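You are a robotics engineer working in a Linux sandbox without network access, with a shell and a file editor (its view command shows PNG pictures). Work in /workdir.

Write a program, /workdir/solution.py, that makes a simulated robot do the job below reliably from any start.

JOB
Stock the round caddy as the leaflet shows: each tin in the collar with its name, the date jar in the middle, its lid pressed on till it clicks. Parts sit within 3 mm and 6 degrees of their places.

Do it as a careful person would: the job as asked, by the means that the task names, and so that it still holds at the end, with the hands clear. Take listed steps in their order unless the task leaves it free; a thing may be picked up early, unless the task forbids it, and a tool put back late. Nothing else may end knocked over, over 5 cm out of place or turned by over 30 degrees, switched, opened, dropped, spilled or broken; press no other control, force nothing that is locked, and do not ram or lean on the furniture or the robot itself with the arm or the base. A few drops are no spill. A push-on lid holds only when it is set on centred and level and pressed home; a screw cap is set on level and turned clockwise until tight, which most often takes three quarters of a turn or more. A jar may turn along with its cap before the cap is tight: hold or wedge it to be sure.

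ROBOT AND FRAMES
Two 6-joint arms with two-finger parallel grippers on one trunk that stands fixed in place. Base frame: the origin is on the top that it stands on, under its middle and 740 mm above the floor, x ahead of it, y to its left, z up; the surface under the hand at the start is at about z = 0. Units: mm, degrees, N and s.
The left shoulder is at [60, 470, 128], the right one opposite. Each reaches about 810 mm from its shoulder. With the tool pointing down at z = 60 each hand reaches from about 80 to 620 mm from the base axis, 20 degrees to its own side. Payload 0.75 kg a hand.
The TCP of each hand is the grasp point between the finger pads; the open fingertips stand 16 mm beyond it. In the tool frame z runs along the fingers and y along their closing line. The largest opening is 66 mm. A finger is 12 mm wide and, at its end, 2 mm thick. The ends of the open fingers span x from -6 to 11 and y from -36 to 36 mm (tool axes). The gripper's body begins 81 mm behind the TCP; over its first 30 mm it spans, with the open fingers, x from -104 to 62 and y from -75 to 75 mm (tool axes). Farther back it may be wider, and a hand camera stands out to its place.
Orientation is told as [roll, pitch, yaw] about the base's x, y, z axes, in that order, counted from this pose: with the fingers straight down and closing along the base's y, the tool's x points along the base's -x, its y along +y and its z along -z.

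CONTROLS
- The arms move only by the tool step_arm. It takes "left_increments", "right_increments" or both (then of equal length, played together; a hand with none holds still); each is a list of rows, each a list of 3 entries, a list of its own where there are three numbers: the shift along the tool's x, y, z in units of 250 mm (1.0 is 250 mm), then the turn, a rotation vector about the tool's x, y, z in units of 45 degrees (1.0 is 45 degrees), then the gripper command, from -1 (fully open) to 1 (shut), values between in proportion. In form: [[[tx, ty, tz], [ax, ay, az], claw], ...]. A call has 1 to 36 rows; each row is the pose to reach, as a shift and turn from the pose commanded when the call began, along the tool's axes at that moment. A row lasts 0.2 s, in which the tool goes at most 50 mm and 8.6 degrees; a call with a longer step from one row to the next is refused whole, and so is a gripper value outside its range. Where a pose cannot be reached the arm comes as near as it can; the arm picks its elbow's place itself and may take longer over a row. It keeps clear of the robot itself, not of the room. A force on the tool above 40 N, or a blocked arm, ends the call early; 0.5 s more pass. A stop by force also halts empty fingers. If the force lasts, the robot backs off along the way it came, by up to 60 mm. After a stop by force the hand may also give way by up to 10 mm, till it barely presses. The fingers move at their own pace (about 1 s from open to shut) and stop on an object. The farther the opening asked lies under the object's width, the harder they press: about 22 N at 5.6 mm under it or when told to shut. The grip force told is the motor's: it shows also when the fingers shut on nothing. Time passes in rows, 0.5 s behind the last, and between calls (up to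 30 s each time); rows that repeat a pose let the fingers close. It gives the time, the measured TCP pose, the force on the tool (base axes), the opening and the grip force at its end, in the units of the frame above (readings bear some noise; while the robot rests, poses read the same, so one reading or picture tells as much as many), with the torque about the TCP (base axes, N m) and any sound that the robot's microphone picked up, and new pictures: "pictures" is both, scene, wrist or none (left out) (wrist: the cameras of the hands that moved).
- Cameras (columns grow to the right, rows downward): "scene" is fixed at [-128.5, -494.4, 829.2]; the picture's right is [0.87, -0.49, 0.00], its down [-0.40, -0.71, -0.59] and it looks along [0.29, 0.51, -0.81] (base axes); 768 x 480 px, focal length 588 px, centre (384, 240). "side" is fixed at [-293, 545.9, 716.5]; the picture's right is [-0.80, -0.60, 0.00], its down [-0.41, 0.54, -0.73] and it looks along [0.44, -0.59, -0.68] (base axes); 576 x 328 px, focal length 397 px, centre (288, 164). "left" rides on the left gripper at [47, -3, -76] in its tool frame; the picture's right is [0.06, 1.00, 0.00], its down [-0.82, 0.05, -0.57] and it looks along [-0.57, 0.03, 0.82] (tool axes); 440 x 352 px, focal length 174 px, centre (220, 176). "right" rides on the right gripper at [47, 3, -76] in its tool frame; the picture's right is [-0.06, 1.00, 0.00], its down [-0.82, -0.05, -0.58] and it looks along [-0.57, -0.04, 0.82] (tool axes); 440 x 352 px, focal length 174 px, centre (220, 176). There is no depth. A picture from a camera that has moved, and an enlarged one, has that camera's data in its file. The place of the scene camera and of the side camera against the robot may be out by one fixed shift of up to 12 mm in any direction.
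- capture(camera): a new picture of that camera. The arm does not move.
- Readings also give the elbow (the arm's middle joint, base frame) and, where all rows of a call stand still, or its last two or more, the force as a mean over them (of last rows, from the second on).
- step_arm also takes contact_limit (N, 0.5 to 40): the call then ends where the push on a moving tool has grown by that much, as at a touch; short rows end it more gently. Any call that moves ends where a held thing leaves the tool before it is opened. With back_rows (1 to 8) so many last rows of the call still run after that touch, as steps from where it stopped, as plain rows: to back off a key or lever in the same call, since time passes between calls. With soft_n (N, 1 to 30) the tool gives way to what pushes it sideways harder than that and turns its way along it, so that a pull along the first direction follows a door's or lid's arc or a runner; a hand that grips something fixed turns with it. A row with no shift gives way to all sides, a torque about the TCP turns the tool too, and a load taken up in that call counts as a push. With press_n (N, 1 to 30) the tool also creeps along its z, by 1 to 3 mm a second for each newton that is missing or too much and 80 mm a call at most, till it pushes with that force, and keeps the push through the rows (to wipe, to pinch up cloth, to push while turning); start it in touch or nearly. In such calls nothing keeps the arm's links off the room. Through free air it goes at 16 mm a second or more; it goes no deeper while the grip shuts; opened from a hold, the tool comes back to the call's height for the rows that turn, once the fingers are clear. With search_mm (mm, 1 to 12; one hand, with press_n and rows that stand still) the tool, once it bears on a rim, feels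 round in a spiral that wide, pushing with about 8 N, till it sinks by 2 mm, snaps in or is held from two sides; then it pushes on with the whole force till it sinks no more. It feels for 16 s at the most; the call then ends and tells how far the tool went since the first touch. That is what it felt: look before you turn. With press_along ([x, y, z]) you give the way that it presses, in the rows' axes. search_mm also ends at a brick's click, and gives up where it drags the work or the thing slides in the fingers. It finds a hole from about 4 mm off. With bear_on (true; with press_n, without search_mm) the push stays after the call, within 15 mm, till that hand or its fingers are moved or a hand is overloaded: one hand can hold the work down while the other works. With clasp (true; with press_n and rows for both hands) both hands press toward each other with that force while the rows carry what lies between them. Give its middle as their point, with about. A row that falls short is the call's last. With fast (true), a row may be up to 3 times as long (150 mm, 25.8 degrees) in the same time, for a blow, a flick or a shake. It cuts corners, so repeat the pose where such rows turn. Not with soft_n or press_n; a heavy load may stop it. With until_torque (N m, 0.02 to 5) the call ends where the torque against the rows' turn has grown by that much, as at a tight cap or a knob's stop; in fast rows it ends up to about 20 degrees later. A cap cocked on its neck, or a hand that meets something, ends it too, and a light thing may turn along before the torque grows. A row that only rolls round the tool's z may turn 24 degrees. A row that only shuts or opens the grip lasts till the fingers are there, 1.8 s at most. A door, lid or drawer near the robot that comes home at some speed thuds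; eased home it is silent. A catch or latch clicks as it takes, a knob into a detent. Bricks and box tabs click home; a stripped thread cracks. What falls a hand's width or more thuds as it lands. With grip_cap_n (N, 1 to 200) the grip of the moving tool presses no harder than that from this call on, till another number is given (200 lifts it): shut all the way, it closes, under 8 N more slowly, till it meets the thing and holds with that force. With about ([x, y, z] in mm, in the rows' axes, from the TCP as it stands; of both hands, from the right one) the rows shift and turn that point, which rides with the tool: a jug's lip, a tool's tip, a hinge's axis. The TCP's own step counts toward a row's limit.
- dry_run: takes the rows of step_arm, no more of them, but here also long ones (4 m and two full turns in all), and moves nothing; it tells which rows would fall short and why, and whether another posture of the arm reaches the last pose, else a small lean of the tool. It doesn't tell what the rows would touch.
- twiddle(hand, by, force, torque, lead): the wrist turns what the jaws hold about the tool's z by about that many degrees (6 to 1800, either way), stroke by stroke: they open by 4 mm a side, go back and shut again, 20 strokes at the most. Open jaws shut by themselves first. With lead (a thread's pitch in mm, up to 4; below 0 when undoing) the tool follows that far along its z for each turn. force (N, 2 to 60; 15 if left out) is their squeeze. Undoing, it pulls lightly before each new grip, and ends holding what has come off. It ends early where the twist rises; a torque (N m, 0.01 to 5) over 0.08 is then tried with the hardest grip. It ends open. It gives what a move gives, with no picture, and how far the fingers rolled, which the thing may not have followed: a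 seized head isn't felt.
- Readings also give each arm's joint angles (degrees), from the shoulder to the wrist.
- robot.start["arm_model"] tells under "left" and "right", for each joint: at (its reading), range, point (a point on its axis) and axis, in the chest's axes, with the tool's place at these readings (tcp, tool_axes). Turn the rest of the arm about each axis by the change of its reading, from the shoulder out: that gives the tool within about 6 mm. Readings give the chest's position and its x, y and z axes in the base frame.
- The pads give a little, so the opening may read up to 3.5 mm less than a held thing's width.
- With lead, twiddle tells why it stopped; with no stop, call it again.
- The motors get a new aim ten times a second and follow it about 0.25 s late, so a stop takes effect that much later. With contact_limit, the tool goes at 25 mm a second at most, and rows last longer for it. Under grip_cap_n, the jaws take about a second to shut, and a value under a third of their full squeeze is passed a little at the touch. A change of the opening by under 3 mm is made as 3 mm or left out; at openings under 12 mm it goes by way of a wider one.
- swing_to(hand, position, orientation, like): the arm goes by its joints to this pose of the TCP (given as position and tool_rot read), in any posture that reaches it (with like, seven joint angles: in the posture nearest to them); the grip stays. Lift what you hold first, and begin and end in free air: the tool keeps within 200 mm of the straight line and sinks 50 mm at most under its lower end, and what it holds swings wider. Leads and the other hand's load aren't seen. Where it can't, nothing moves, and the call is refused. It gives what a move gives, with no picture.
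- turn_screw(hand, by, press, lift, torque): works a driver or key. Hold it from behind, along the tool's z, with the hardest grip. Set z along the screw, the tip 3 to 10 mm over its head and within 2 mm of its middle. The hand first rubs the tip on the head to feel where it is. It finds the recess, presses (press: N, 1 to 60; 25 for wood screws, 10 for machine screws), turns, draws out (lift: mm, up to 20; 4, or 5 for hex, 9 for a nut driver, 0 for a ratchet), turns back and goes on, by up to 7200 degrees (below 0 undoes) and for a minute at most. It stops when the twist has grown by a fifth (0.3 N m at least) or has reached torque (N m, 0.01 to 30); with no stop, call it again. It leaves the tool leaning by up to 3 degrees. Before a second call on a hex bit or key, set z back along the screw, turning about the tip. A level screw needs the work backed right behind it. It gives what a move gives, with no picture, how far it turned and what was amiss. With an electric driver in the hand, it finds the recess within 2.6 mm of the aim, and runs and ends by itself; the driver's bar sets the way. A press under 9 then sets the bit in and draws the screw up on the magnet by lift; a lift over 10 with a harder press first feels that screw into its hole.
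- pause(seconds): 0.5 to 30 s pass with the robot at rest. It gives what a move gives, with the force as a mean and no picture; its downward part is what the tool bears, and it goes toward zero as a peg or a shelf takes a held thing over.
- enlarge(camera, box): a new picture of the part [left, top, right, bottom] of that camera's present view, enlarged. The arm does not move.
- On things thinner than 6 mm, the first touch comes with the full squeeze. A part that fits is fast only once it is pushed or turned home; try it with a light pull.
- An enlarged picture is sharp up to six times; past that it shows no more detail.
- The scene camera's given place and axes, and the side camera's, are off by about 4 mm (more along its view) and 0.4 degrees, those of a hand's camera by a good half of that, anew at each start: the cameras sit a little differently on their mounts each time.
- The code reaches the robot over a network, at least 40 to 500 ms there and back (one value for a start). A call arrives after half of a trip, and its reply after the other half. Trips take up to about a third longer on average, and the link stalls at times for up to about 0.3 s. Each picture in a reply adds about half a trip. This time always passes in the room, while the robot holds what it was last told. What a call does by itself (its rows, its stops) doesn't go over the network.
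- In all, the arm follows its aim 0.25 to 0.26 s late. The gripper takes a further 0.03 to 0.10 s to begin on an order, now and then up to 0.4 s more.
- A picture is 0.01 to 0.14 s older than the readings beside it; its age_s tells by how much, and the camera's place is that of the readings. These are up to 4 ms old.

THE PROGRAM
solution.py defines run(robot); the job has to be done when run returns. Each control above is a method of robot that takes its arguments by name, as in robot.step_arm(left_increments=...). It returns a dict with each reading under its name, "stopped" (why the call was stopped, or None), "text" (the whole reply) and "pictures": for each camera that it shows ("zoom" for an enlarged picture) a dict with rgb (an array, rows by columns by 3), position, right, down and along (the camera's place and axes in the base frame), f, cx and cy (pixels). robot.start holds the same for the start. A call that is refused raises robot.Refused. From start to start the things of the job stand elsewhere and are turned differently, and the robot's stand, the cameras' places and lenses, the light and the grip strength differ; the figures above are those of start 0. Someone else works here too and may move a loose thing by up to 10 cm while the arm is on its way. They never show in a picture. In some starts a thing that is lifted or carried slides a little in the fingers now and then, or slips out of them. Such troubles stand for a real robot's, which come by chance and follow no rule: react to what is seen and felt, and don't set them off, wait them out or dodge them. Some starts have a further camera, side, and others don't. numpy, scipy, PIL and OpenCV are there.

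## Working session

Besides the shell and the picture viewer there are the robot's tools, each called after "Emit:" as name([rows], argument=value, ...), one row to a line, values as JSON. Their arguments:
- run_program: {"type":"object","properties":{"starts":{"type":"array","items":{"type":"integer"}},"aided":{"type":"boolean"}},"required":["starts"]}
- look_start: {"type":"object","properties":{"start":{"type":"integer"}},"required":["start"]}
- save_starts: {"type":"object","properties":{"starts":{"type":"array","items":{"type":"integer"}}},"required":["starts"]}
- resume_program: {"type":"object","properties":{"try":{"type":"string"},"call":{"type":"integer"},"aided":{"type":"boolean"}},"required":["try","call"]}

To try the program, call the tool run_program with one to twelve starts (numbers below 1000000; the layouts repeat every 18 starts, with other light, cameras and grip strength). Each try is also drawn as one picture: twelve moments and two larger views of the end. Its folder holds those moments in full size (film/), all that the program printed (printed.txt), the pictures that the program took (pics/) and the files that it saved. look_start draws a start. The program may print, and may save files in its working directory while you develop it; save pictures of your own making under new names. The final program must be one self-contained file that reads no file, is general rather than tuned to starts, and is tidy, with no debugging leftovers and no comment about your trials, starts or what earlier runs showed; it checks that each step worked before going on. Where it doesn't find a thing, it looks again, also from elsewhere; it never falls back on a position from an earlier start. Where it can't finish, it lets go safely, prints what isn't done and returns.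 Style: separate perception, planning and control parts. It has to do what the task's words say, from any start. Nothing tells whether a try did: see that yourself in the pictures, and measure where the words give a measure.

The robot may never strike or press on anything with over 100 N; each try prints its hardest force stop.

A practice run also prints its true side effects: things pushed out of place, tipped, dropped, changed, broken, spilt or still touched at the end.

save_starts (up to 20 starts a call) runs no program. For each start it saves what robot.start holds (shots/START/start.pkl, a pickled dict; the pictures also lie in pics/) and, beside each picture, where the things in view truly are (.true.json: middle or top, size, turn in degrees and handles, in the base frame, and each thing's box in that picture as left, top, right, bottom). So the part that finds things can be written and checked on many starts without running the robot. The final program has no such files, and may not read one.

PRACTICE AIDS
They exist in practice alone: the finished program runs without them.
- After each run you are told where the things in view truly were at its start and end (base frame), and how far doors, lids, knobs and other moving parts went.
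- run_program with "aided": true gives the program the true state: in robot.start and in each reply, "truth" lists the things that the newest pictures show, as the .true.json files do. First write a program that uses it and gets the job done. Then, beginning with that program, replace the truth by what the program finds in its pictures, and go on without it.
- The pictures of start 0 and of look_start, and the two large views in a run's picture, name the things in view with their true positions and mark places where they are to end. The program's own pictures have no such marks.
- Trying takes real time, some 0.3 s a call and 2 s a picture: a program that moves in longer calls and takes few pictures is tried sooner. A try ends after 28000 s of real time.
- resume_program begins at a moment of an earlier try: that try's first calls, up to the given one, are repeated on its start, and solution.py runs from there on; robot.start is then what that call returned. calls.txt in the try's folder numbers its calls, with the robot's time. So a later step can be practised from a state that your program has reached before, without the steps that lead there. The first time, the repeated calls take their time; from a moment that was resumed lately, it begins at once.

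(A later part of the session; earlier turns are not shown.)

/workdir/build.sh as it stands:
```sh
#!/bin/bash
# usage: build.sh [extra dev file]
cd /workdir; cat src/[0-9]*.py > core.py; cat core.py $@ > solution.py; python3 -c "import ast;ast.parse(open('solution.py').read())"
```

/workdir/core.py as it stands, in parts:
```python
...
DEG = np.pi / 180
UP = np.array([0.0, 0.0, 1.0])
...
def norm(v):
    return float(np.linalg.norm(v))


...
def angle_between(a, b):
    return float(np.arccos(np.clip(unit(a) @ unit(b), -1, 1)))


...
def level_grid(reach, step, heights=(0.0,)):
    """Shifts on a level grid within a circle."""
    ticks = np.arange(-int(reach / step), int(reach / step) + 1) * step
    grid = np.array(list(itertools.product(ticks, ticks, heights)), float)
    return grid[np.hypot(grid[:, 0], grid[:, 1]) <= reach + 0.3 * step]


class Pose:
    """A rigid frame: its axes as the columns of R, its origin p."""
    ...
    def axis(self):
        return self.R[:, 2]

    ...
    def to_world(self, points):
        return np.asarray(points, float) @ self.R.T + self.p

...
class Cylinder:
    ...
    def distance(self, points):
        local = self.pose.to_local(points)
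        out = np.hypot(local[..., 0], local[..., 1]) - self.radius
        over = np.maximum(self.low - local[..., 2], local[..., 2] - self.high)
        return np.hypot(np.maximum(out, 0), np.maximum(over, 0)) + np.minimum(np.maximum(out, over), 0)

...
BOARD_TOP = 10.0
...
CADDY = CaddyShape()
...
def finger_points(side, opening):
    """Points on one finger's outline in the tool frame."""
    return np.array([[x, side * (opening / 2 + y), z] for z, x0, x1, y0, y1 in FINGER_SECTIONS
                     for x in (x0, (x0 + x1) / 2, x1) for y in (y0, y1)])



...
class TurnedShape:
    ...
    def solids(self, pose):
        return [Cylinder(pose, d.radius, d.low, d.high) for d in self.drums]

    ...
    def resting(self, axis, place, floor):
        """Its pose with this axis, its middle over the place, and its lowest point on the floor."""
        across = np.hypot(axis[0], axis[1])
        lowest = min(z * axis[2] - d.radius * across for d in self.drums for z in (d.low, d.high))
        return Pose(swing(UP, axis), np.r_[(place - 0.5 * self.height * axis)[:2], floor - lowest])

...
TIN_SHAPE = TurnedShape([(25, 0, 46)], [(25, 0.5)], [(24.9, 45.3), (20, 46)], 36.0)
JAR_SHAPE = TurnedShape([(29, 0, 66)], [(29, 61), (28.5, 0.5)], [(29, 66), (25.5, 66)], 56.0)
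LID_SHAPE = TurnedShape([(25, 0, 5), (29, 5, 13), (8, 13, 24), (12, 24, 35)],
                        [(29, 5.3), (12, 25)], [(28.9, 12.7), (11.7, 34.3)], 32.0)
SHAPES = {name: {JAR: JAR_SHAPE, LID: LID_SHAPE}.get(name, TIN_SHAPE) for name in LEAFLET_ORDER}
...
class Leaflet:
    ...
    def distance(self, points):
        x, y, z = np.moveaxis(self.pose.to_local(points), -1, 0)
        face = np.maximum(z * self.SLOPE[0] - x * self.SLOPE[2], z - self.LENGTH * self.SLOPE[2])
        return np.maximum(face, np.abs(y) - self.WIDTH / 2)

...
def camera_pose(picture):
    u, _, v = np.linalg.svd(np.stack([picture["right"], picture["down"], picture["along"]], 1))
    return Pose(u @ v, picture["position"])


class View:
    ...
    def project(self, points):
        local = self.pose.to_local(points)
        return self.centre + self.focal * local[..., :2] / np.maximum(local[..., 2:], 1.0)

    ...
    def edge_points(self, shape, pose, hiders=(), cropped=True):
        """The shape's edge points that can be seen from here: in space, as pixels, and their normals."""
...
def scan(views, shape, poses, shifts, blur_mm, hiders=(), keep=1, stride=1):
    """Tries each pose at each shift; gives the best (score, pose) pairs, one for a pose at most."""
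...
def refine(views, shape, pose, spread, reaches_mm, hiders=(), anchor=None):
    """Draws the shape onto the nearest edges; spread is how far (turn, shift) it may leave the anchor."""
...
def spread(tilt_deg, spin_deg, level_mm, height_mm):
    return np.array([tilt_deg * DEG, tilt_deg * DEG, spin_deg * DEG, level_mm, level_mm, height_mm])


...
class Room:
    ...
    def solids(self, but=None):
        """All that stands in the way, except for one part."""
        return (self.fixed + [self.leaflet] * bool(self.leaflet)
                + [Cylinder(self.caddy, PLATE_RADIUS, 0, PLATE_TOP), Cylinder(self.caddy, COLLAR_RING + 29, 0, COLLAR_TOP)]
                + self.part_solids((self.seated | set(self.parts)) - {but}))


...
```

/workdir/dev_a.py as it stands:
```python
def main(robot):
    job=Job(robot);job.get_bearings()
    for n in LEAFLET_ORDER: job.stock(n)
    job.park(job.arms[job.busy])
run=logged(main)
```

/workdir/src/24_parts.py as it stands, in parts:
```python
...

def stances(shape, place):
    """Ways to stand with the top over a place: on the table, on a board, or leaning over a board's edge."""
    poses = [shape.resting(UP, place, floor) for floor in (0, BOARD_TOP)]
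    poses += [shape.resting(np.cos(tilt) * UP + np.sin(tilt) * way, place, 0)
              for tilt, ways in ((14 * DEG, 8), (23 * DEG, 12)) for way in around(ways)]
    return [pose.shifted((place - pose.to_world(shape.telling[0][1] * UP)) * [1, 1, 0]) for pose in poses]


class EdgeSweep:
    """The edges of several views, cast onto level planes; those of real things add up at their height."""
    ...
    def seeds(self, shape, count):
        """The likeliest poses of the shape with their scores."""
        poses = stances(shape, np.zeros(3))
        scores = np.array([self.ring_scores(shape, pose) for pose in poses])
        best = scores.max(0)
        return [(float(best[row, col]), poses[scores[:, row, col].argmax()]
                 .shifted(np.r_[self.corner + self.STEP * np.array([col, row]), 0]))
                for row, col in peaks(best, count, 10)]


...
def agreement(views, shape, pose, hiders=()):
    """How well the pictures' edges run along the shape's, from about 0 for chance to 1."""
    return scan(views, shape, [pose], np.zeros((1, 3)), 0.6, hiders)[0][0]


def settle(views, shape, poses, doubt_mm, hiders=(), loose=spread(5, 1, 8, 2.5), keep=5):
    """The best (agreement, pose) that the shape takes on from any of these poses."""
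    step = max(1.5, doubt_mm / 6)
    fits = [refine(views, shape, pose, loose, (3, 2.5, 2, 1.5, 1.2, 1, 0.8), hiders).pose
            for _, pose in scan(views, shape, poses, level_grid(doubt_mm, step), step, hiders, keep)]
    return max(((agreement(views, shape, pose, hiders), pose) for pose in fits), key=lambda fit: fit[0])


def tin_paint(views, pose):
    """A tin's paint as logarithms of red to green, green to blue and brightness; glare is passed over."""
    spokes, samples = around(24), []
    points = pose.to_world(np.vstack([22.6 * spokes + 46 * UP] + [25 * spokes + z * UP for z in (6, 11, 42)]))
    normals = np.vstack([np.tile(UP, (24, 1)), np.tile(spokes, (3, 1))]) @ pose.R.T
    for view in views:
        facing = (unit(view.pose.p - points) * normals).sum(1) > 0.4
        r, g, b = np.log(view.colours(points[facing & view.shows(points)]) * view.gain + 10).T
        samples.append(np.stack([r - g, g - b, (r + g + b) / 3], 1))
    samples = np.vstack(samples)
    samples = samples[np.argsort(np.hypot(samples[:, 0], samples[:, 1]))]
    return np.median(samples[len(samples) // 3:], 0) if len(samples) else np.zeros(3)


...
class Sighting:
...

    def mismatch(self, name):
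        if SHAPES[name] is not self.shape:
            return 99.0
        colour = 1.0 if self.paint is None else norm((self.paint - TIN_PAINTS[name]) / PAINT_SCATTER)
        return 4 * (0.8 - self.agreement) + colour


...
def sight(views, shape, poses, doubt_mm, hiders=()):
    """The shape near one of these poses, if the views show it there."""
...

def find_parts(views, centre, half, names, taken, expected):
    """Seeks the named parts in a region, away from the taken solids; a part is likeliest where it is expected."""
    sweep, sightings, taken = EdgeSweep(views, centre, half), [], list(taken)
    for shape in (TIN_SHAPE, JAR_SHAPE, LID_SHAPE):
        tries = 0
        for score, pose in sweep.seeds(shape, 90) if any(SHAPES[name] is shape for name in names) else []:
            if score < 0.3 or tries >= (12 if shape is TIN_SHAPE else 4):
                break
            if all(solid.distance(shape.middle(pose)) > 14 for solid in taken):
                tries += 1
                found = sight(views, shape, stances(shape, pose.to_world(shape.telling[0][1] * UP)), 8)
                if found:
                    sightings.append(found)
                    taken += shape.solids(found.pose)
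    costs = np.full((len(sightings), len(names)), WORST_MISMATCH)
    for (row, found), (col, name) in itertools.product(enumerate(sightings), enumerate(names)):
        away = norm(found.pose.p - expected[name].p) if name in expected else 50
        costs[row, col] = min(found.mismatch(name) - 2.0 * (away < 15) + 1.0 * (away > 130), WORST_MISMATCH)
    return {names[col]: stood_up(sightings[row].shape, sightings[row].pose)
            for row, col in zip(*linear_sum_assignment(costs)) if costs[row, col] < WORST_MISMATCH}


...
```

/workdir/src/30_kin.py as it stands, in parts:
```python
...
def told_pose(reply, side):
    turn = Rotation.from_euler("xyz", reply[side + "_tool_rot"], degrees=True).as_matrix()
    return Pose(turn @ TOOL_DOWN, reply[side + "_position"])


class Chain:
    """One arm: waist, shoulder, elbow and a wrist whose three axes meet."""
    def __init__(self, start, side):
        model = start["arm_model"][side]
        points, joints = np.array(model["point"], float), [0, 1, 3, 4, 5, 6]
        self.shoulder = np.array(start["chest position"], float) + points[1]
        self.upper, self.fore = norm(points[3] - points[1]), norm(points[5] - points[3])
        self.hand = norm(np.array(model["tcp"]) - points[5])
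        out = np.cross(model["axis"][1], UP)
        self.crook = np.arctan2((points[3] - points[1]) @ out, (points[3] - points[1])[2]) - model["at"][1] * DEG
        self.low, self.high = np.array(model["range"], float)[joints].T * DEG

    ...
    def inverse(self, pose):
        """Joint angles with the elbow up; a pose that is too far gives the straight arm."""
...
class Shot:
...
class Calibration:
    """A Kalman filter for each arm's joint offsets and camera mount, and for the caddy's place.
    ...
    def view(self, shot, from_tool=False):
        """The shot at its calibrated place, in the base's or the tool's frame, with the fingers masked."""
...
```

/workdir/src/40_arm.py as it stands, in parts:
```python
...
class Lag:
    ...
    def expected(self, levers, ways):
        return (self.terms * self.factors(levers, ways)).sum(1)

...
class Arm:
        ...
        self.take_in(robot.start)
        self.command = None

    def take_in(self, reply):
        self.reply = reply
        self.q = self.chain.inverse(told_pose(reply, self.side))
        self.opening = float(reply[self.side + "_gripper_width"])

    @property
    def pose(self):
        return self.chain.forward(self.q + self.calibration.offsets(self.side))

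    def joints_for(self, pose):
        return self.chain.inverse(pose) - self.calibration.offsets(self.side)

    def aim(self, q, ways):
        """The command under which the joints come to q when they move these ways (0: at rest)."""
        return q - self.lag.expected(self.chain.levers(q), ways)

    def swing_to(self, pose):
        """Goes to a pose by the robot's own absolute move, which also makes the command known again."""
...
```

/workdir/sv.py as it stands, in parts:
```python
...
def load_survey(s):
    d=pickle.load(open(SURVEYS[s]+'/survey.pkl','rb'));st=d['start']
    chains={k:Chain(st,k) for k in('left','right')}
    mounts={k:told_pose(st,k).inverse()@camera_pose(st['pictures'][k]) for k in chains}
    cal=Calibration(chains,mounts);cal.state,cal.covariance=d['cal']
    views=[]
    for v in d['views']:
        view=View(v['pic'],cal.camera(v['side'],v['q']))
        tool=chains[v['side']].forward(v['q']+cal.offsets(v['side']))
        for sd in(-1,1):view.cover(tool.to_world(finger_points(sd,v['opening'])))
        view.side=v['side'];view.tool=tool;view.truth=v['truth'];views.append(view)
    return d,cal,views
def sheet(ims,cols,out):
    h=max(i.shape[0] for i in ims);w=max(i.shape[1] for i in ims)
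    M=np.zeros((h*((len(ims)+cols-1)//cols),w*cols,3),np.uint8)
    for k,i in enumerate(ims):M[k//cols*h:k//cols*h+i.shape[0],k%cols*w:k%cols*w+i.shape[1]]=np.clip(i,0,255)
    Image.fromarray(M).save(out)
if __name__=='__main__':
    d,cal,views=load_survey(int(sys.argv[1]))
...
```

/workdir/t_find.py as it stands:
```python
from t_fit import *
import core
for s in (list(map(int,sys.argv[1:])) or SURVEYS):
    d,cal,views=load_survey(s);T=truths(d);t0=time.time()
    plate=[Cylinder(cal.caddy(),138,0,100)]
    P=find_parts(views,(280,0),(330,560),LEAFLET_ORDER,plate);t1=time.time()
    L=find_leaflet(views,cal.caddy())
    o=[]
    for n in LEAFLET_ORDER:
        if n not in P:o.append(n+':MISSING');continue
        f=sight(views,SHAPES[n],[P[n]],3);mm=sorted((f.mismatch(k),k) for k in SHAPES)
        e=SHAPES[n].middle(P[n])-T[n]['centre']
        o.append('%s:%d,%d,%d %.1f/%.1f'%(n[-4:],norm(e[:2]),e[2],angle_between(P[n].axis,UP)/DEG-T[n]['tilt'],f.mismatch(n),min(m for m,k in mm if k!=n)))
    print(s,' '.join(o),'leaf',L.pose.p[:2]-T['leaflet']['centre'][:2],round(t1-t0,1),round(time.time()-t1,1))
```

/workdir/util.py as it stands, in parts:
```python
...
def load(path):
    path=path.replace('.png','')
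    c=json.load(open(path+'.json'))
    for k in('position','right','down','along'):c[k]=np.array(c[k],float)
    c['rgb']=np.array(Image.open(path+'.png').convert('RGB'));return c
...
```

Emit:
run_program(starts=[18], aided=true)

```text
start 18: the program ran to its end; ended at 199 s after 66 calls; force stops 0; side effects: none; picture: runs/009_start18/film.png
truly, at the start (base frame, mm): round caddy middle [209.0, -1.0, 16.0], turned -89.0 degrees; walnut tin middle [59.0, -209.0, 28.0], turned -58.0 degrees; sesame tin middle [317.0, 193.0, 33.0], turned -33.0 degrees; coconut tin middle [94.0, 336.0, 33.0], turned -124.0 degrees; cardamom tin middle [57.0, -288.0, 28.0], turned 98.0 degrees; ghee tin middle [70.0, 217.0, 31.0], turned -13.0 degrees; pumpkin seed tin middle [151.0, -208.0, 33.0], turned -156.0 degrees; cashew tin middle [261.0, 294.0, 33.0], turned 72.0 degrees; pistachio tin middle [183.0, 362.0, 30.0], turned -23.0 degrees; date jar middle [301.0, -224.0, 43.0], turned -113.0 degrees; date jar lid middle [226.0, -324.0, 28.0], turned 32.0 degrees; leaflet middle [480.0, -75.0, 133.0], turned -92.0 degrees; tin board middle [205.0, 265.0, 5.0], turned -90.0 degrees; jar board middle [205.0, -265.0, 5.0], turned -90.0 degrees
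truly, at the end (base frame, mm): round caddy middle [209.0, -1.0, 16.0], turned -89.0 degrees; walnut tin middle [59.0, -209.0, 28.0], turned -58.0 degrees; sesame tin middle [317.0, 193.0, 33.0], turned -33.0 degrees; coconut tin middle [94.0, 336.0, 33.0], turned -124.0 degrees; cardamom tin middle [57.0, -288.0, 28.0], turned 98.0 degrees; ghee tin middle [70.0, 217.0, 31.0], turned -13.0 degrees; pumpkin seed tin middle [151.0, -208.0, 33.0], turned -156.0 degrees; cashew tin middle [261.0, 294.0, 33.0], turned 72.0 degrees; pistachio tin middle [183.0, 362.0, 30.0], turned -23.0 degrees; date jar middle [301.0, -224.0, 43.0], turned -113.0 degrees; date jar lid middle [226.0, -324.0, 28.0], turned 32.0 degrees; jar board middle [205.0, -265.0, 5.0], turned -90.0 degrees; leaflet middle [480.0, -75.0, 133.0], turned -92.0 degrees; tin board middle [205.0, 265.0, 5.0], turned -90.0 degrees
              ~~~~~~~~~~~~^^^^^^
  File "solution.py", line 1381, in pick_up
    arm, move = self.approach(name)
                ~~~~~~~~~~~~~^^^^^^
  File "solution.py", line 1373, in approach
    raise Trouble(f"the {name} is not where it was")
<run_path>.Trouble: the date jar is not where it was
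```

```bash
cd /workdir && cut -c1-400 runs/009_start18/log.txt | grep -v "shot " | head -40; cat > show.py <<'EOF'
# usage: show.py run shot...   draws recorded fits on shots
from sv import *
import glob
def load_run(r):
    f=(glob.glob(f'runs/{r}*/shots.pkl'))[0];d=pickle.load(open(f,'rb'));st=d['start']
    if 'arm_model' not in st or 'left' not in st['pictures']: st=d['start0']
    chains={k:Chain(st,k) for k in('left','right')}
    mounts={k:told_pose(st,k).inverse()@camera_pose(st['pictures'][k]) for k in chains}
    return d,Calibration(chains,mounts)
def shot_of(d,cal,k):
    s=d['shots'][k];cal.state=s['cal'];return Shot(s['side'],s['q'],s['opening'],s['picture'])
BYH={46:TIN_SHAPE,66:JAR_SHAPE,35:LID_SHAPE}
def overlay(d,cal,k,scale=1.0):
    sh=shot_of(d,cal,k);v=cal.view(sh);vt=cal.view(sh,True)
    im=cv2.resize(v.rgb,None,fx=scale,fy=scale,interpolation=cv2.INTER_CUBIC).clip(0,255).astype(np.uint8)
    for kind,j,name,R,p in d['events']:
        if j!=k:continue
        P=Pose(R,p)
        px={'part':lambda:v.edge_points(BYH[name],P),'hand':lambda:vt.edge_points(BYH[name],P),'caddy':lambda:v.edge_points(CADDY,v.pose@P)}[kind]()[1]
        for q in (px+.5)*scale-.5:cv2.circle(im,(int(round(q[0])),int(round(q[1]))),0 if scale<1.5 else 1,{'part':(0,255,255),'hand':(0,255,0),'caddy':(255,0,255)}[kind],-1)
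    cv2.putText(im,str(k),(4,im.shape[0]-6),0,.6,(255,255,0),1)
    return im
if __name__=='__main__':
    d,cal=load_run(sys.argv[1]);ks=[]
    for a in sys.argv[2:]: ks+=list(range(int(a.split(':')[0]),int(a.split(':')[1])+1)) if ':' in a else [int(a)]
    sc=1.0 if len(ks)>4 else 1.5
    sheet([overlay(d,cal,k,sc)[:int(290*sc)] if False else overlay(d,cal,k,sc) for k in ks],min(len(ks),4 if sc==1 else 2),'v/a.png')
EOF
python3 show.py 009 28
```

```text
        caddy 0.85 n=739 [-13.2   0.9  -5. ] [0.3 2.  0.4] at [217.9   3.4] 48.4
        caddy 0.84 n=709 [-1.1  2.7 -0.4] [0.2 0.2 2.4] at [215.6   2.8] 46.0
        caddy 0.84 n=701 [-0.5  0.   0.8] [-0.2 -0.1 -0.2] at [216.3   2.4] 46.2
        caddy 0.81 n=728 [ 0.7 -1.3  0.1] [ 0.1 -0.1 -0.3] at [216.6   2.7] 46.7
        caddy 0.86 n=694 [ 0.1  0.2 -0.3] [-0.  -0.2  0.1] at [216.6   3.1] 46.5
        caddy 0.80 n=722 [14.1  2.7  1.2] [-0.3 -3.9  3.1] at [211.2   1.6] 45.9
        caddy 0.82 n=697 [-2.   2.7 -0.4] [-0.3 -0.3 -0.3] at [211.6   1.7] 46.1
        caddy 0.82 n=724 [ 0.8 -0.4  0.5] [ 0.1 -0.1  0.2] at [210.8   1.4] 46.0
        caddy 0.76 n=744 [-0.2 -0.3 -0.1] [ 0.1 -0.1  0.1] at [210.7   1.5] 45.9
        caddy 0.85 n=702 [ 0.5  0.1 -0.4] [0.1 0.2 0. ] at [210.3   1.3] 45.9
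        parts cashew [262.  295.5  11.8] 0 sesame [317.3 195.4  10. ] 0 pistachio [185.3 357.5   6.1] 15 pumpkin seed [ 151.2 -207.8    9.6] 0 ghee [ 79.1 220.6   8.5] 23 cardamom [  63.3 -292.2    6.2] 14 walnut [  63.6 -211.7    5. ] 13 coconut [ 95.1 336.8  11.5] 0 date jar [ 302.6 -222.     9.3] 0 date jar lid [ 227.3 -327.2    4.5] 12
  plan date jar right 0.0 tilt 0 final from [ 302.6 -222.     9.3] 0
        parts walnut [ 299.2 -207.1   11.5] 20
Traceback (most recent call last):
  File "solution.py", line 1507, in run
    try: main(robot)
         ~~~~^^^^^^^
  File "solution.py", line 1514, in main
    for n in LEAFLET_ORDER: job.stock(n)
                            ~~~~~~~~~^^^
  File "solution.py", line 1463, in stock
    arm, move, hold = self.pick_up(name)
                      ~~~~~~~~~~~~^^^^^^
  File "solution.py", line 1381, in pick_up
    arm, move = self.approach(name)
                ~~~~~~~~~~~~~^^^^^^
  File "solution.py", line 1373, in approach
    raise Trouble(f"the {name} is not where it was")
<run_path>.Trouble: the date jar is not where it was
cpu 11.94504745
```

View /workdir/v/a.png

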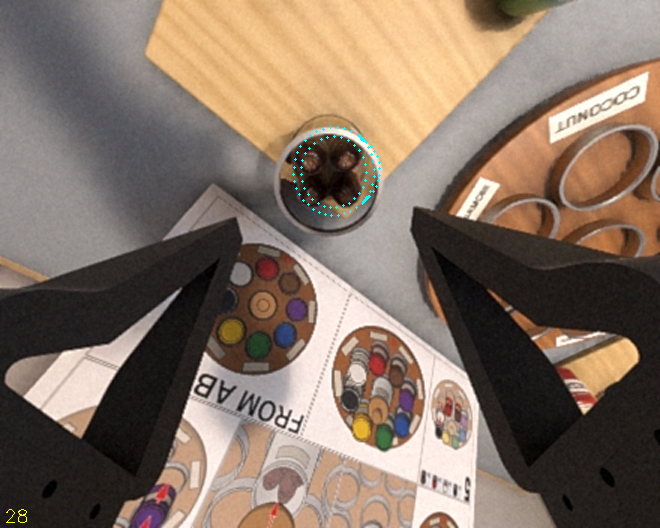

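```bash
cd /workdir && python3 - <<'EOF'
s=open('src/24_parts.py').read()
a=s.index("def find_parts");b=s.index("    costs = np.full((len(sightings)")
s=s[:a]+'''def find_parts(views, centre, half, names, taken, expected):
    """Seeks the named parts in a region, away from the taken solids; a part is likeliest where it is expected."""
    sweep, options = EdgeSweep(views, centre, half), []
    for name, pose in expected.items():
        if (np.abs(pose.p - centre)[:2] < half).all():
            options.append((0.1, sight(views, SHAPES[name], [pose] + stances(SHAPES[name], pose), 6)))
    for shape in {SHAPES[name]: None for name in names}:
        sure = [solid for bonus, found in options if found and found.agreement + bonus > 0.66
                for solid in found.shape.solids(found.pose)]
        seeds = [pose for score, pose in sweep.seeds(shape, 90) if score > 0.3
                 and all(solid.distance(shape.middle(pose)) > 14 for solid in taken + sure)]
        options += [(0.0, sight(views, shape, stances(shape, pose), 8))
                    for pose in seeds[:12 if shape is TIN_SHAPE else 5]]
    sightings = []
    for _, found in sorted((o for o in options if o[1]), key=lambda o: -o[0] - o[1].agreement):
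        if all(norm(found.middle - other.middle) > 40 for other in sightings):
            sightings.append(found)
'''+s[b:]
s=s.replace('''    def mismatch(self, name):''','''    @property
    def middle(self):
        return self.shape.middle(self.pose)

    def mismatch(self, name):''')
s=s.replace('''def stances(shape, place):
    """Ways to stand with the top over a place: on the table, on a board, or leaning over a board's edge."""
    poses = [shape.resting(UP, place, floor) for floor in (0, BOARD_TOP)]''','''def stances(shape, near=None):
    """Ways to stand with the top where a pose has it: on the table, on a board, or leaning over a board's edge."""
    place = (near or Pose()).to_world(shape.telling[0][1] * UP)
    poses = [shape.resting(UP, place, floor) for floor in (0, BOARD_TOP)]''')
s=s.replace("stances(shape, np.zeros(3))","stances(shape)")
a=s.index("def settle");b=s.index("def tin_paint")
s=s[:a]+'''def settle(views, shape, poses, doubt_mm, hiders=()):
    """The best (agreement, pose) that the shape takes on from any of these poses; upright ones are favoured."""
    step = max(1.5, doubt_mm / 6)
    starts = [pose for _, pose in scan(views, shape, poses, level_grid(doubt_mm, step), step, hiders, len(poses))]
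    starts = starts[:4] + [pose for pose in starts[4:] if pose.axis[2] > 0.999]
    fits = [refine(views, shape, pose, spread(2 if pose.axis[2] > 0.999 else 5, 1, 8, 2.5),
                   (3, 2.5, 2, 1.5, 1.2, 1, 0.8), hiders).pose for pose in starts]
    return max(((agreement(views, shape, pose, hiders), pose) for pose in fits),
               key=lambda fit: fit[0] + 0.05 * (angle_between(fit[1].axis, UP) < 5 * DEG))


'''+s[b:]
open('src/24_parts.py','w').write(s)
EOF
./build.sh dev_log.py dev_a.py; sed -i 's/LEAFLET_ORDER,plate)/LEAFLET_ORDER,plate,{})/' t_find.py; python3 t_find.py 18 20 32 24| cut -c1-330; python3 - <<'EOF'
from show import *
d,cal=load_run('009');v=cal.view(shot_of(d,cal,28))
for sh in BYH.values():
    f=sight([v],sh,stances(sh,Pose(p=[302,-222,10])),12);print(f and (f.agreement,f.pose.p,f.pose.axis))
EOF
```

```text
18  jar:1,0,0 1.7/99.0  lid:2,-2,0 2.3/99.0 chio:1,0,0 1.5/6.6 shew:2,0,0 0.5/4.3 seed:1,0,0 1.7/4.9 ghee:2,-1,0 2.1/6.0 amom:1,0,1 1.8/4.1 onut:1,0,0 1.1/3.6 same:1,1,0 0.5/5.5 lnut:0,0,0 1.9/4.5 leaf [-95.41   6.35] 4.4 1.1
20  jar:2,-2,0 1.8/99.0  lid:3,-1,0 2.3/99.0 chio:2,0,0 0.9/5.2 shew:1,0,0 0.8/4.9 seed:0,0,0 1.2/5.8 ghee:2,1,0 1.2/5.9 amom:2,-2,0 0.9/4.6 onut:2,1,0 1.4/3.7 same:1,1,0 0.2/5.7 lnut:0,0,0 0.6/4.3 leaf [-94.86  -2.82] 4.9 1.0
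32  jar:2,0,0 1.6/99.0  lid:2,-1,0 1.7/99.0 chio:3,0,0 1.0/6.3 shew:2,0,0 1.4/5.2 seed:2,0,0 1.3/5.3 ghee:3,0,0 1.9/5.7 amom:2,0,0 1.6/3.9 onut:2,-1,-1 1.7/3.8 same:3,0,0 0.7/6.5 lnut:2,-1,0 0.7/4.0 leaf [-98.05  -0.68] 4.9 1.0
24  jar:1,0,0 1.9/99.0  lid:3,-1,0 2.2/99.0 chio:2,0,0 0.1/5.3 shew:3,0,0 0.8/5.0 seed:2,0,0 0.8/6.3 ghee:1,0,0 1.0/5.4 amom:2,-1,0 1.6/3.0 onut:2,1,0 1.5/3.5 same:4,-1,0 1.7/7.7 lnut:0,0,0 0.9/4.6 leaf [-95.38   0.84] 4.8 1.1
None
(0.6497050523757935, array([ 302.61, -224.03,   10.82]), array([-0.03,  0.01,  1.  ]))
(0.38916605710983276, array([ 309.63, -215.27,   -0.49]), array([-0.03, -0.01,  1.  ]))
```

Emit:
run_program(starts=[18], aided=true)

```text
start 18: the program ran to its end; ended at 341 s after 128 calls; force stops 0; side effects: none; picture: runs/010_start18/film.png
truly, at the start (base frame, mm): round caddy middle [209.0, -1.0, 16.0], turned -89.0 degrees; walnut tin middle [59.0, -209.0, 28.0], turned -58.0 degrees; sesame tin middle [317.0, 193.0, 33.0], turned -33.0 degrees; coconut tin middle [94.0, 336.0, 33.0], turned -124.0 degrees; cardamom tin middle [57.0, -288.0, 28.0], turned 98.0 degrees; ghee tin middle [70.0, 217.0, 31.0], turned -13.0 degrees; pumpkin seed tin middle [151.0, -208.0, 33.0], turned -156.0 degrees; cashew tin middle [261.0, 294.0, 33.0], turned 72.0 degrees; pistachio tin middle [183.0, 362.0, 30.0], turned -23.0 degrees; date jar middle [301.0, -224.0, 43.0], turned -113.0 degrees; date jar lid middle [226.0, -324.0, 28.0], turned 32.0 degrees; leaflet middle [480.0, -75.0, 133.0], turned -92.0 degrees; tin board middle [205.0, 265.0, 5.0], turned -90.0 degrees; jar board middle [205.0, -265.0, 5.0], turned -90.0 degrees
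truly, at the end (base frame, mm): round caddy middle [209.0, -1.0, 16.0], turned -89.0 degrees; walnut tin middle [59.0, -209.0, 28.0], turned -58.0 degrees; sesame tin middle [317.0, 193.0, 33.0], turned -33.0 degrees; coconut tin middle [94.0, 336.0, 33.0], turned -124.0 degrees; cardamom tin middle [57.0, -288.0, 28.0], turned 98.0 degrees; ghee tin middle [70.0, 217.0, 31.0], turned -13.0 degrees; pumpkin seed tin middle [151.0, -208.0, 33.0], turned -156.0 degrees; cashew tin middle [261.0, 294.0, 33.0], turned 72.0 degrees; pistachio tin middle [183.0, 362.0, 30.0], turned -23.0 degrees; date jar middle [209.0, -1.0, 53.0], turned -84.0 degrees; date jar lid middle [209.0, 0.0, 98.0], turned 70.0 degrees; tin board middle [205.0, 265.0, 5.0], turned -90.0 degrees; jar board middle [205.0, -265.0, 5.0], turned -90.0 degrees
~~~^^^
  File "solution.py", line 1474, in stock
    arm, move, hold = self.pick_up(name)
                      ~~~~~~~~~~~~^^^^^^
  File "solution.py", line 1404, in pick_up
    raise Trouble(f"the fingers do not get round the {name}")
<run_path>.Trouble: the fingers do not get round the pistachio
```

```bash
cd /workdir && cut -c1-300 runs/010_start18/log.txt | sed -n '/plan date jar r/,$p' | grep -v File | head -70; python3 show.py 010 28:39
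```

```text
  plan date jar right 0.0 tilt 0 final from [ 300.5 -222.     8.9] 0
      shot 28 right t=201 [ 301.1 -221.8  140.7] open 66.0
        parts date jar [ 300.7 -223.3   11.3] 0
          straight [ 300.7 -223.3  101.3] err [0.1 1.  0.2] [ 0.2 -0.  -0.2] F [-0.5, 1.2, -1.0]
      shot 29 right t=205 [ 300.9 -222.2  101.6] open 66.0
          straight [ 300.7 -223.    67. ] err [0.6 0.6 1.4] [ 0.3 -0.2  0.1] F [3.0, 2.6, 1.2]
          straight [ 301.3 -222.4   86.4] err [-1.4 -1.7 -4.1] [-0.4  0.6  0.3] F [1.0, 0.1, -5.2]
      shot 30 right t=213 [ 300.  -224.    82.5] open 56.8
        in hand 0.59 [ 0.5 -1.1 61.8] [-0.8  0. ]
      shot 31 right t=219 [209.5   2.  110.6] open 56.8
        in hand 0.59 [ 0.6 -1.8 61.9] [-0.8  0.4]
        caddy 0.78 n=332 [ 0.1  0.2 -0.1] [0.1 0.  0. ] at [210.3   1.8] 0.9
          straight [209.    2.   99.8] err [0.3 0.2 1.4] [ 0.1  0.  -0.1] F [2.3, 6.8, 2.8]
          straight [209.    2.   99.8] err [-0.6 -0.7  0.1] [-0.2  0.1  0. ] F [-2.2, -6.0, -3.0]
          straight [209.    2.   99.8] err [-0.2 -0.1 -0. ] [-0.1 -0.   0. ] F [2.0, 8.0, -0.1]
      shot 32 right t=226 [208.7   1.9  99.7] open 56.8
        in hand 0.60 [ 0.1 -1.7 61.9] [-0.4  0.3]
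        caddy 0.79 n=345 [-0.  -0.   0.1] [-0.  0.  0.] at [210.3   1.9] 0.9
          straight [208.9   1.9  80. ] err [0.4 0.1 0.6] [-0.1 -0.1 -0.2] F [0.6, 1.9, 0.5]
date jar down [ 0.4 -0.  -1.4]
          straight [209.2   2.1 122.5] err [ 0.3  0.  -0.6] [-0.1  0.  -0. ] F [-0.6, -2.7, -3.1]
  plan date jar lid right 0.0 tilt 0 final from [ 226.6 -324.5    1.8] 0
      shot 33 right t=243 [ 227.3 -324.4  108.6] open 43.7
        parts pumpkin seed [ 149.1 -206.1    7.5] 0 date jar lid [ 225.8 -324.1    6.4] 0
          straight [ 225.8 -324.1   72.4] err [-0.3  0.3  1.4] [ 0.2  0.  -0. ] F [0.7, 2.8, 0.7]
      shot 34 right t=247 [ 225.5 -323.9   73.8] open 43.7
          straight [ 225.6 -323.8   39.9] err [0.4 0.2 0.1] [ 0.1 -0.2 -0.1] F [2.7, 1.9, 0.7]
          straight [ 226.1 -323.4   58.6] err [-0.7 -0.2 -0.6] [ 0.1 -0.2 -0.1] F [-1.0, -0.7, -5.1]
      shot 35 right t=255 [ 225.6 -323.6   58.2] open 24.6
        in hand 0.49 [-0.6 -1.5 30.4] [0.6 0.6]
      shot 36 right t=262 [208.6   1.  133.1] open 24.6
        in hand 0.48 [-0.7 -1.6 26.9] [7. 1.]
        caddy 0.79 n=408 [ 0.  -0.   0.1] [0.1 0.1 0. ] at [210.4   1.9] 0.9
          straight [210.1   4.6 118.9] err [-0.2 -0.9 -0.2] [-0.3 -0.  -0.1] F [-2.7, -11.5, -5.3]
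          straight [210.1   4.6 118.9] err [-0.3  0.8  1.2] [ 0.1 -0.1 -0.1] F [4.7, 12.5, 3.2]
          straight [210.1   4.6 118.9] err [-0.3 -0.6  0.4] [-0.2 -0.1 -0.1] F [1.3, 1.3, -0.1]
          straight [210.1   4.6 118.9] err [-0.8 -0.2  0.1] [-0.   0.1 -0.1] F [3.2, 9.7, 2.0]
      shot 37 right t=272 [209.4   4.7 118.8] open 24.6
        in hand 0.50 [-0.3 -1.4 30.5] [3.  1.1]
        caddy 0.80 n=414 [ 0.1 -0.  -0. ] [0.1 0.1 0. ] at [210.2   1.9] 0.9
          straight [209.9   3.3 122.5] err [ 0.4 -0.4 -3.4] [-0.5  0.1  0.2] F [5.8, 16.6, 3.3]
          straight [209.9   3.3 122.5] err [ 0.4  0.3 -0.2] [ 0.3 -0.1 -0.2] F [5.2, 17.5, 4.4]
      shot 38 right t=277 [210.1   3.5 122.2] open 24.6
        in hand 0.52 [-2.5 -1.4 22.7] [16.9  1.6]
        caddy 0.80 n=388 [ 0.  -0.1  0. ] [0.  0.1 0. ] at [210.2   1.7] 0.9
          straight [210.7   5.8 114.5] err [-0.4 -0.7  3.3] [ 0.1  0.  -0. ] F [-7.2, -27.3, -7.2]
          straight [210.7   5.8 114.5] err [0.1 0.  1. ] [ 0.1 -0.1 -0. ] F [4.6, 17.7, 6.0]
      shot 39 right t=283 [210.7   5.8 115.5] open 24.6
        in hand 0.49 [-2.  -1.2 29.6] [6.3 1.6]
        caddy 0.80 n=427 [0.1 0.  0. ] [-0.   0.1  0. ] at [209.9   1.9] 0.8
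          straight [210.1   3.3 121.7] err [-0.4 -1.4 -3.2] [-0.5 -0.  -0.1] F [-3.9, -11.5, -6.8]
          straight [210.1   3.3 121.7] err [-0.   0.6  1.9] [ 0.1 -0.1  0. ] F [5.4, 16.4, 6.3]
          straight [210.1   3.3 121.7] err [-0.2  0.1 -1.5] [ 0.  -0.1 -0. ] F [-1.1, -2.8, -2.8]
          straight [210.1   3.3 121.7] err [0.2 1.  0.2] [ 0.1 -0.1 -0. ] F [5.8, 17.1, 5.8]
      shot 40 right t=293 [210.2   4.2 121.7] open 24.6
        in hand 0.51 [-1.3 -1.5 31.8] [4.2 1.6]
        caddy 0.79 n=420 [ 0.1 -0.  -0. ] [-0.1  0.   0. ] at [210.1   2. ] 0.8
          straight [209.9   3.3 123.8] err [ 0.5  0.5 -3.8] [-0.3  0.  -0.1] F [5.8, 15.9, 2.9]
          straight [209.9   3.3 123.8] err [-0.1  0.2 -3. ] [-0.2  0.  -0.1] F [6.2, 21.1, 5.0]
          straight [209.9   3.3 123.8] err [ 0.  -0.1  1.2] [ 0.1 -0.1 -0.1] F [2.2, 7.8, 1.4]
          straight [209.9   3.3 123.8] err [-0.3 -1.  -1.3] [-0.1 -0.  -0.1] F [-2.8, -10.4, -6.3]
      shot 41 right t=302 [209.6   2.2 122.7] open 24.6
        in hand 0.51 [-1.3 -1.9 31. ] [1.1 2.1]
        caddy 0.78 n=420 [ 0.  -0.1 -0.2] [-0.  0.  0.] at [210.2   1.7] 0.8
          straight [209.2   1.1 122.9] err [0.5 0.5 0.6] [-0.1 -0.1  0.2] F [1.2, 5.1, -0.2]
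          straight [209.2   1.1 122.9] err [0.3 0.2 0.1] [-0.1 -0.1  0.1] F [0.5, 3.4, -0.7]
      shot 42 right t=306 [209.6   1.3 123.1] open 24.6
        in hand 0.49 [-3.2 -1.8 25.9] [13.   2.3]
        caddy 0.80 n=395 [0.1 0.1 0.1] [ 0.  -0.1 -0. ] at [210.2   1.9] 0.8
          straight [210.1   4.7 118.1] err [-1.2 -0.6  0.3] [0.1 0.  0.1] F [-3.7, -12.4, -5.3]
```

View /workdir/v/a.png

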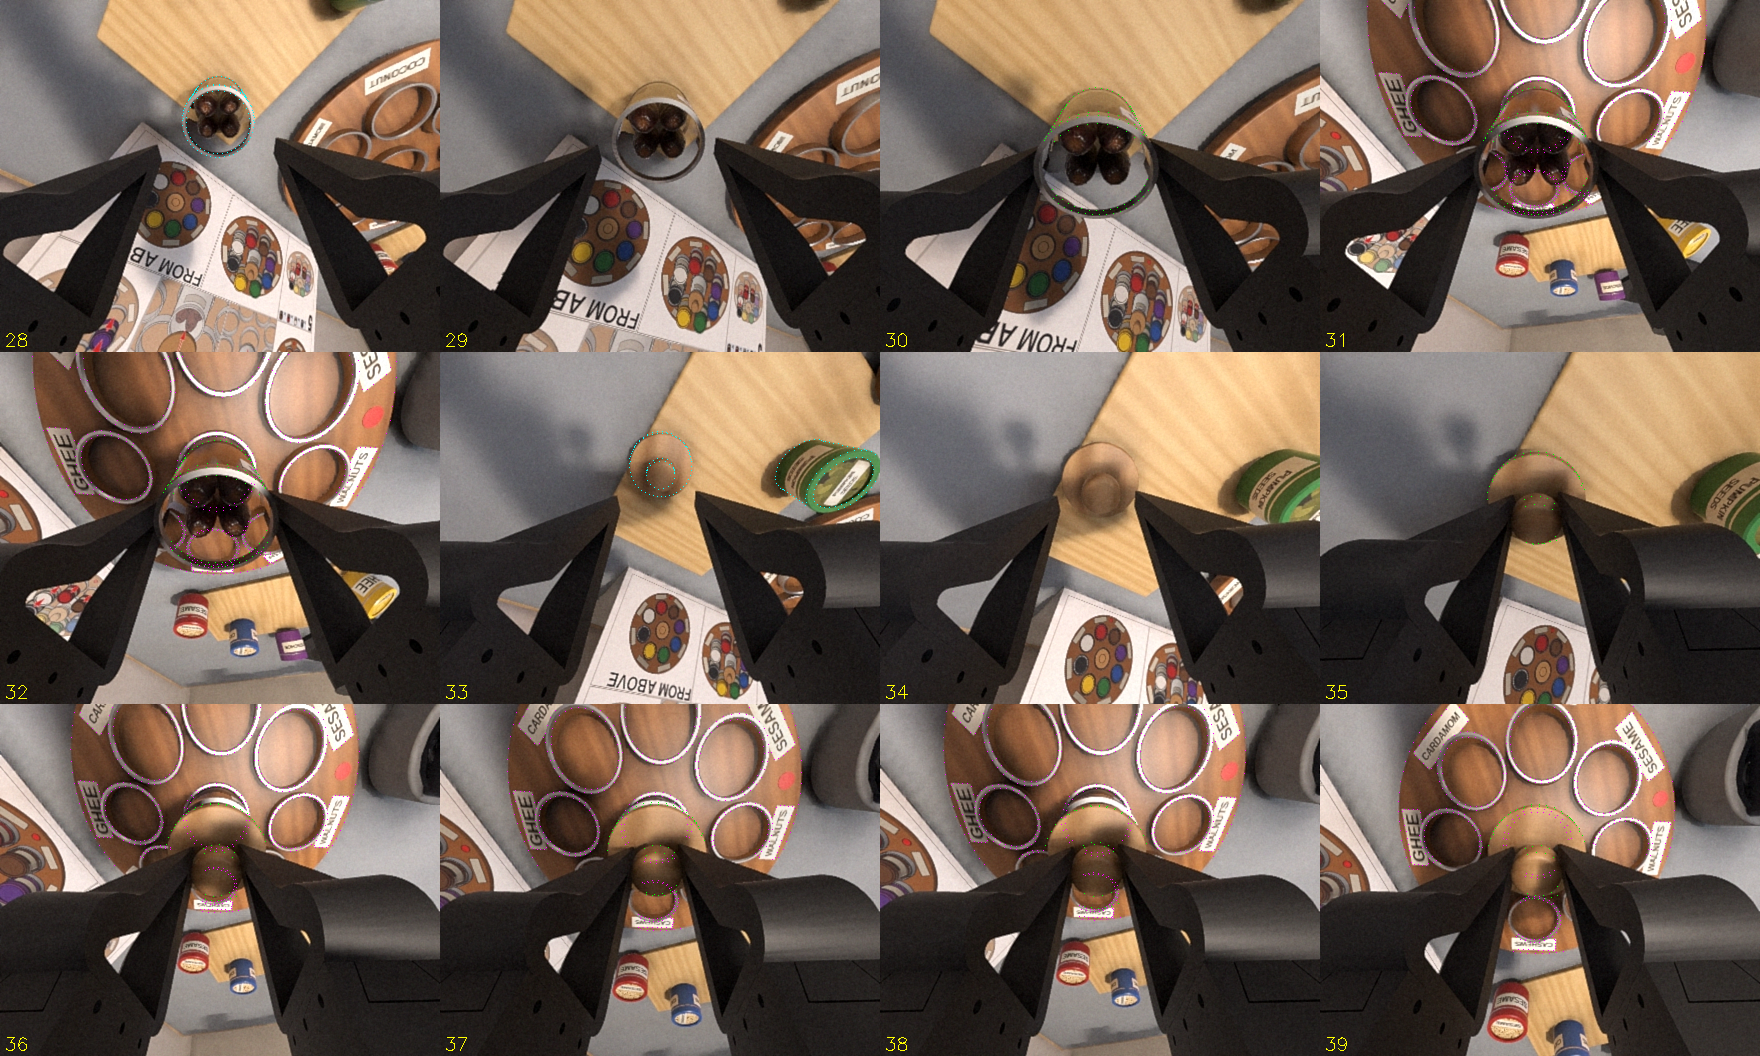

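```bash
cd /workdir && cut -c1-300 runs/010_start18/log.txt | sed -n '/shot 42/,$p' | grep -v File | head -30; python3 - <<'EOF'
from show import *
d,cal=load_run('010');ims=[overlay(d,cal,k,1.5) for k in(43,44)]
for k in (20,8):
    sh=shot_of(d,cal,k);vt=cal.view(sh,True)
    im=cv2.resize(vt.rgb[110:286,110:330]*1.6,None,fx=3,fy=3,interpolation=cv2.INTER_CUBIC).clip(0,255).astype(np.uint8)
    for sd in(-1,1):
        for q in (vt.project(finger_points(sd,sh.opening))-[110,110]+.5)*3-.5:cv2.circle(im,(int(round(q[0])),int(round(q[1]))),1,(0,255,0),-1)
    ims.append(im)
sheet(ims,2,'v/a.png')
EOF
```

```text
      shot 42 right t=306 [209.6   1.3 123.1] open 24.6
        in hand 0.49 [-3.2 -1.8 25.9] [13.   2.3]
        caddy 0.80 n=395 [0.1 0.1 0.1] [ 0.  -0.1 -0. ] at [210.2   1.9] 0.8
          straight [210.1   4.7 118.1] err [-1.2 -0.6  0.3] [0.1 0.  0.1] F [-3.7, -12.4, -5.3]
          straight [210.1   4.7 118.1] err [-0.4  0.2 -0.3] [-0.1  0.1  0.1] F [-0.7, -3.9, -4.0]
          straight [210.1   4.7 105.1] err [ 0.1 -0.2  6.5] [ 0.4 -0.2 -0.1] F [-3.8, -13.3, 0.1]
date jar lid down [ 0.1 -0.1  4.5]
          straight [210.3   4.6 153.8] err [ 0.6 -0.  -0.7] [-0.1 -0.1  0. ] F [6.2, 20.6, 6.0]
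  plan pistachio left 0.8 tilt -10 final from [182.8 355.2   9.5] 23
      shot 43 left t=336 [196.  398.9 111.6] open 66.0
        parts pistachio [183.8 351.3   8.4] 24
          straight [191.3 379.7  71.7] err [-0.1 -0.1  0.9] [ 0.1 -0.3 -0.1] F [1.2, -1.1, -0.7]
      shot 44 left t=340 [191.2 379.6  72.5] open 66.0
          straight [184.8 366.5  41.2] err [ 4.9  8.9 22.2] [-1.1  0.3 -0.5] F [1.5, 2.3, 9.3]
Traceback (most recent call last):
<run_path>.Trouble: the fingers do not get round the pistachio
cpu 15.946248291
```

View /workdir/v/a.png

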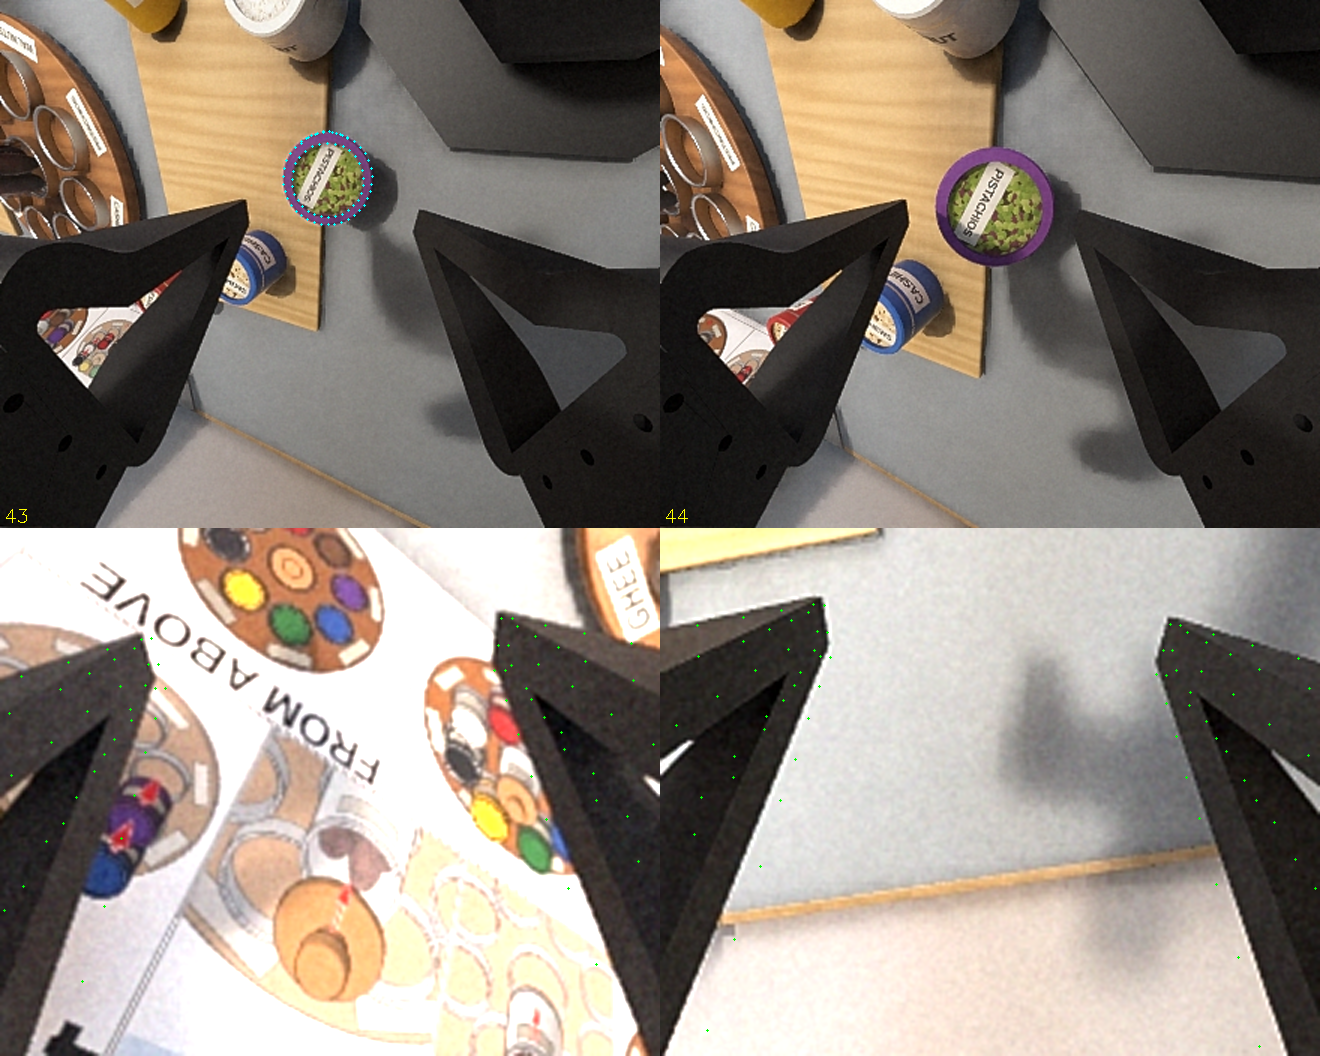

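```bash
cd /workdir && tail -4 runs/010_start18/calls.txt | cut -c1-600; ls runs/010_start18/film
```

```text
125 335.8 s step_arm
126 338.8 s step_arm
127 339.7 s step_arm
128 341.3 s step_arm
00_0s.png
01_25s.png
02_47s.png
03_69s.png
04_89s.png
05_111s.png
06_133s.png
07_164s.png
08_200s.png
09_250s.png
10_297s.png
11_341s.png
```

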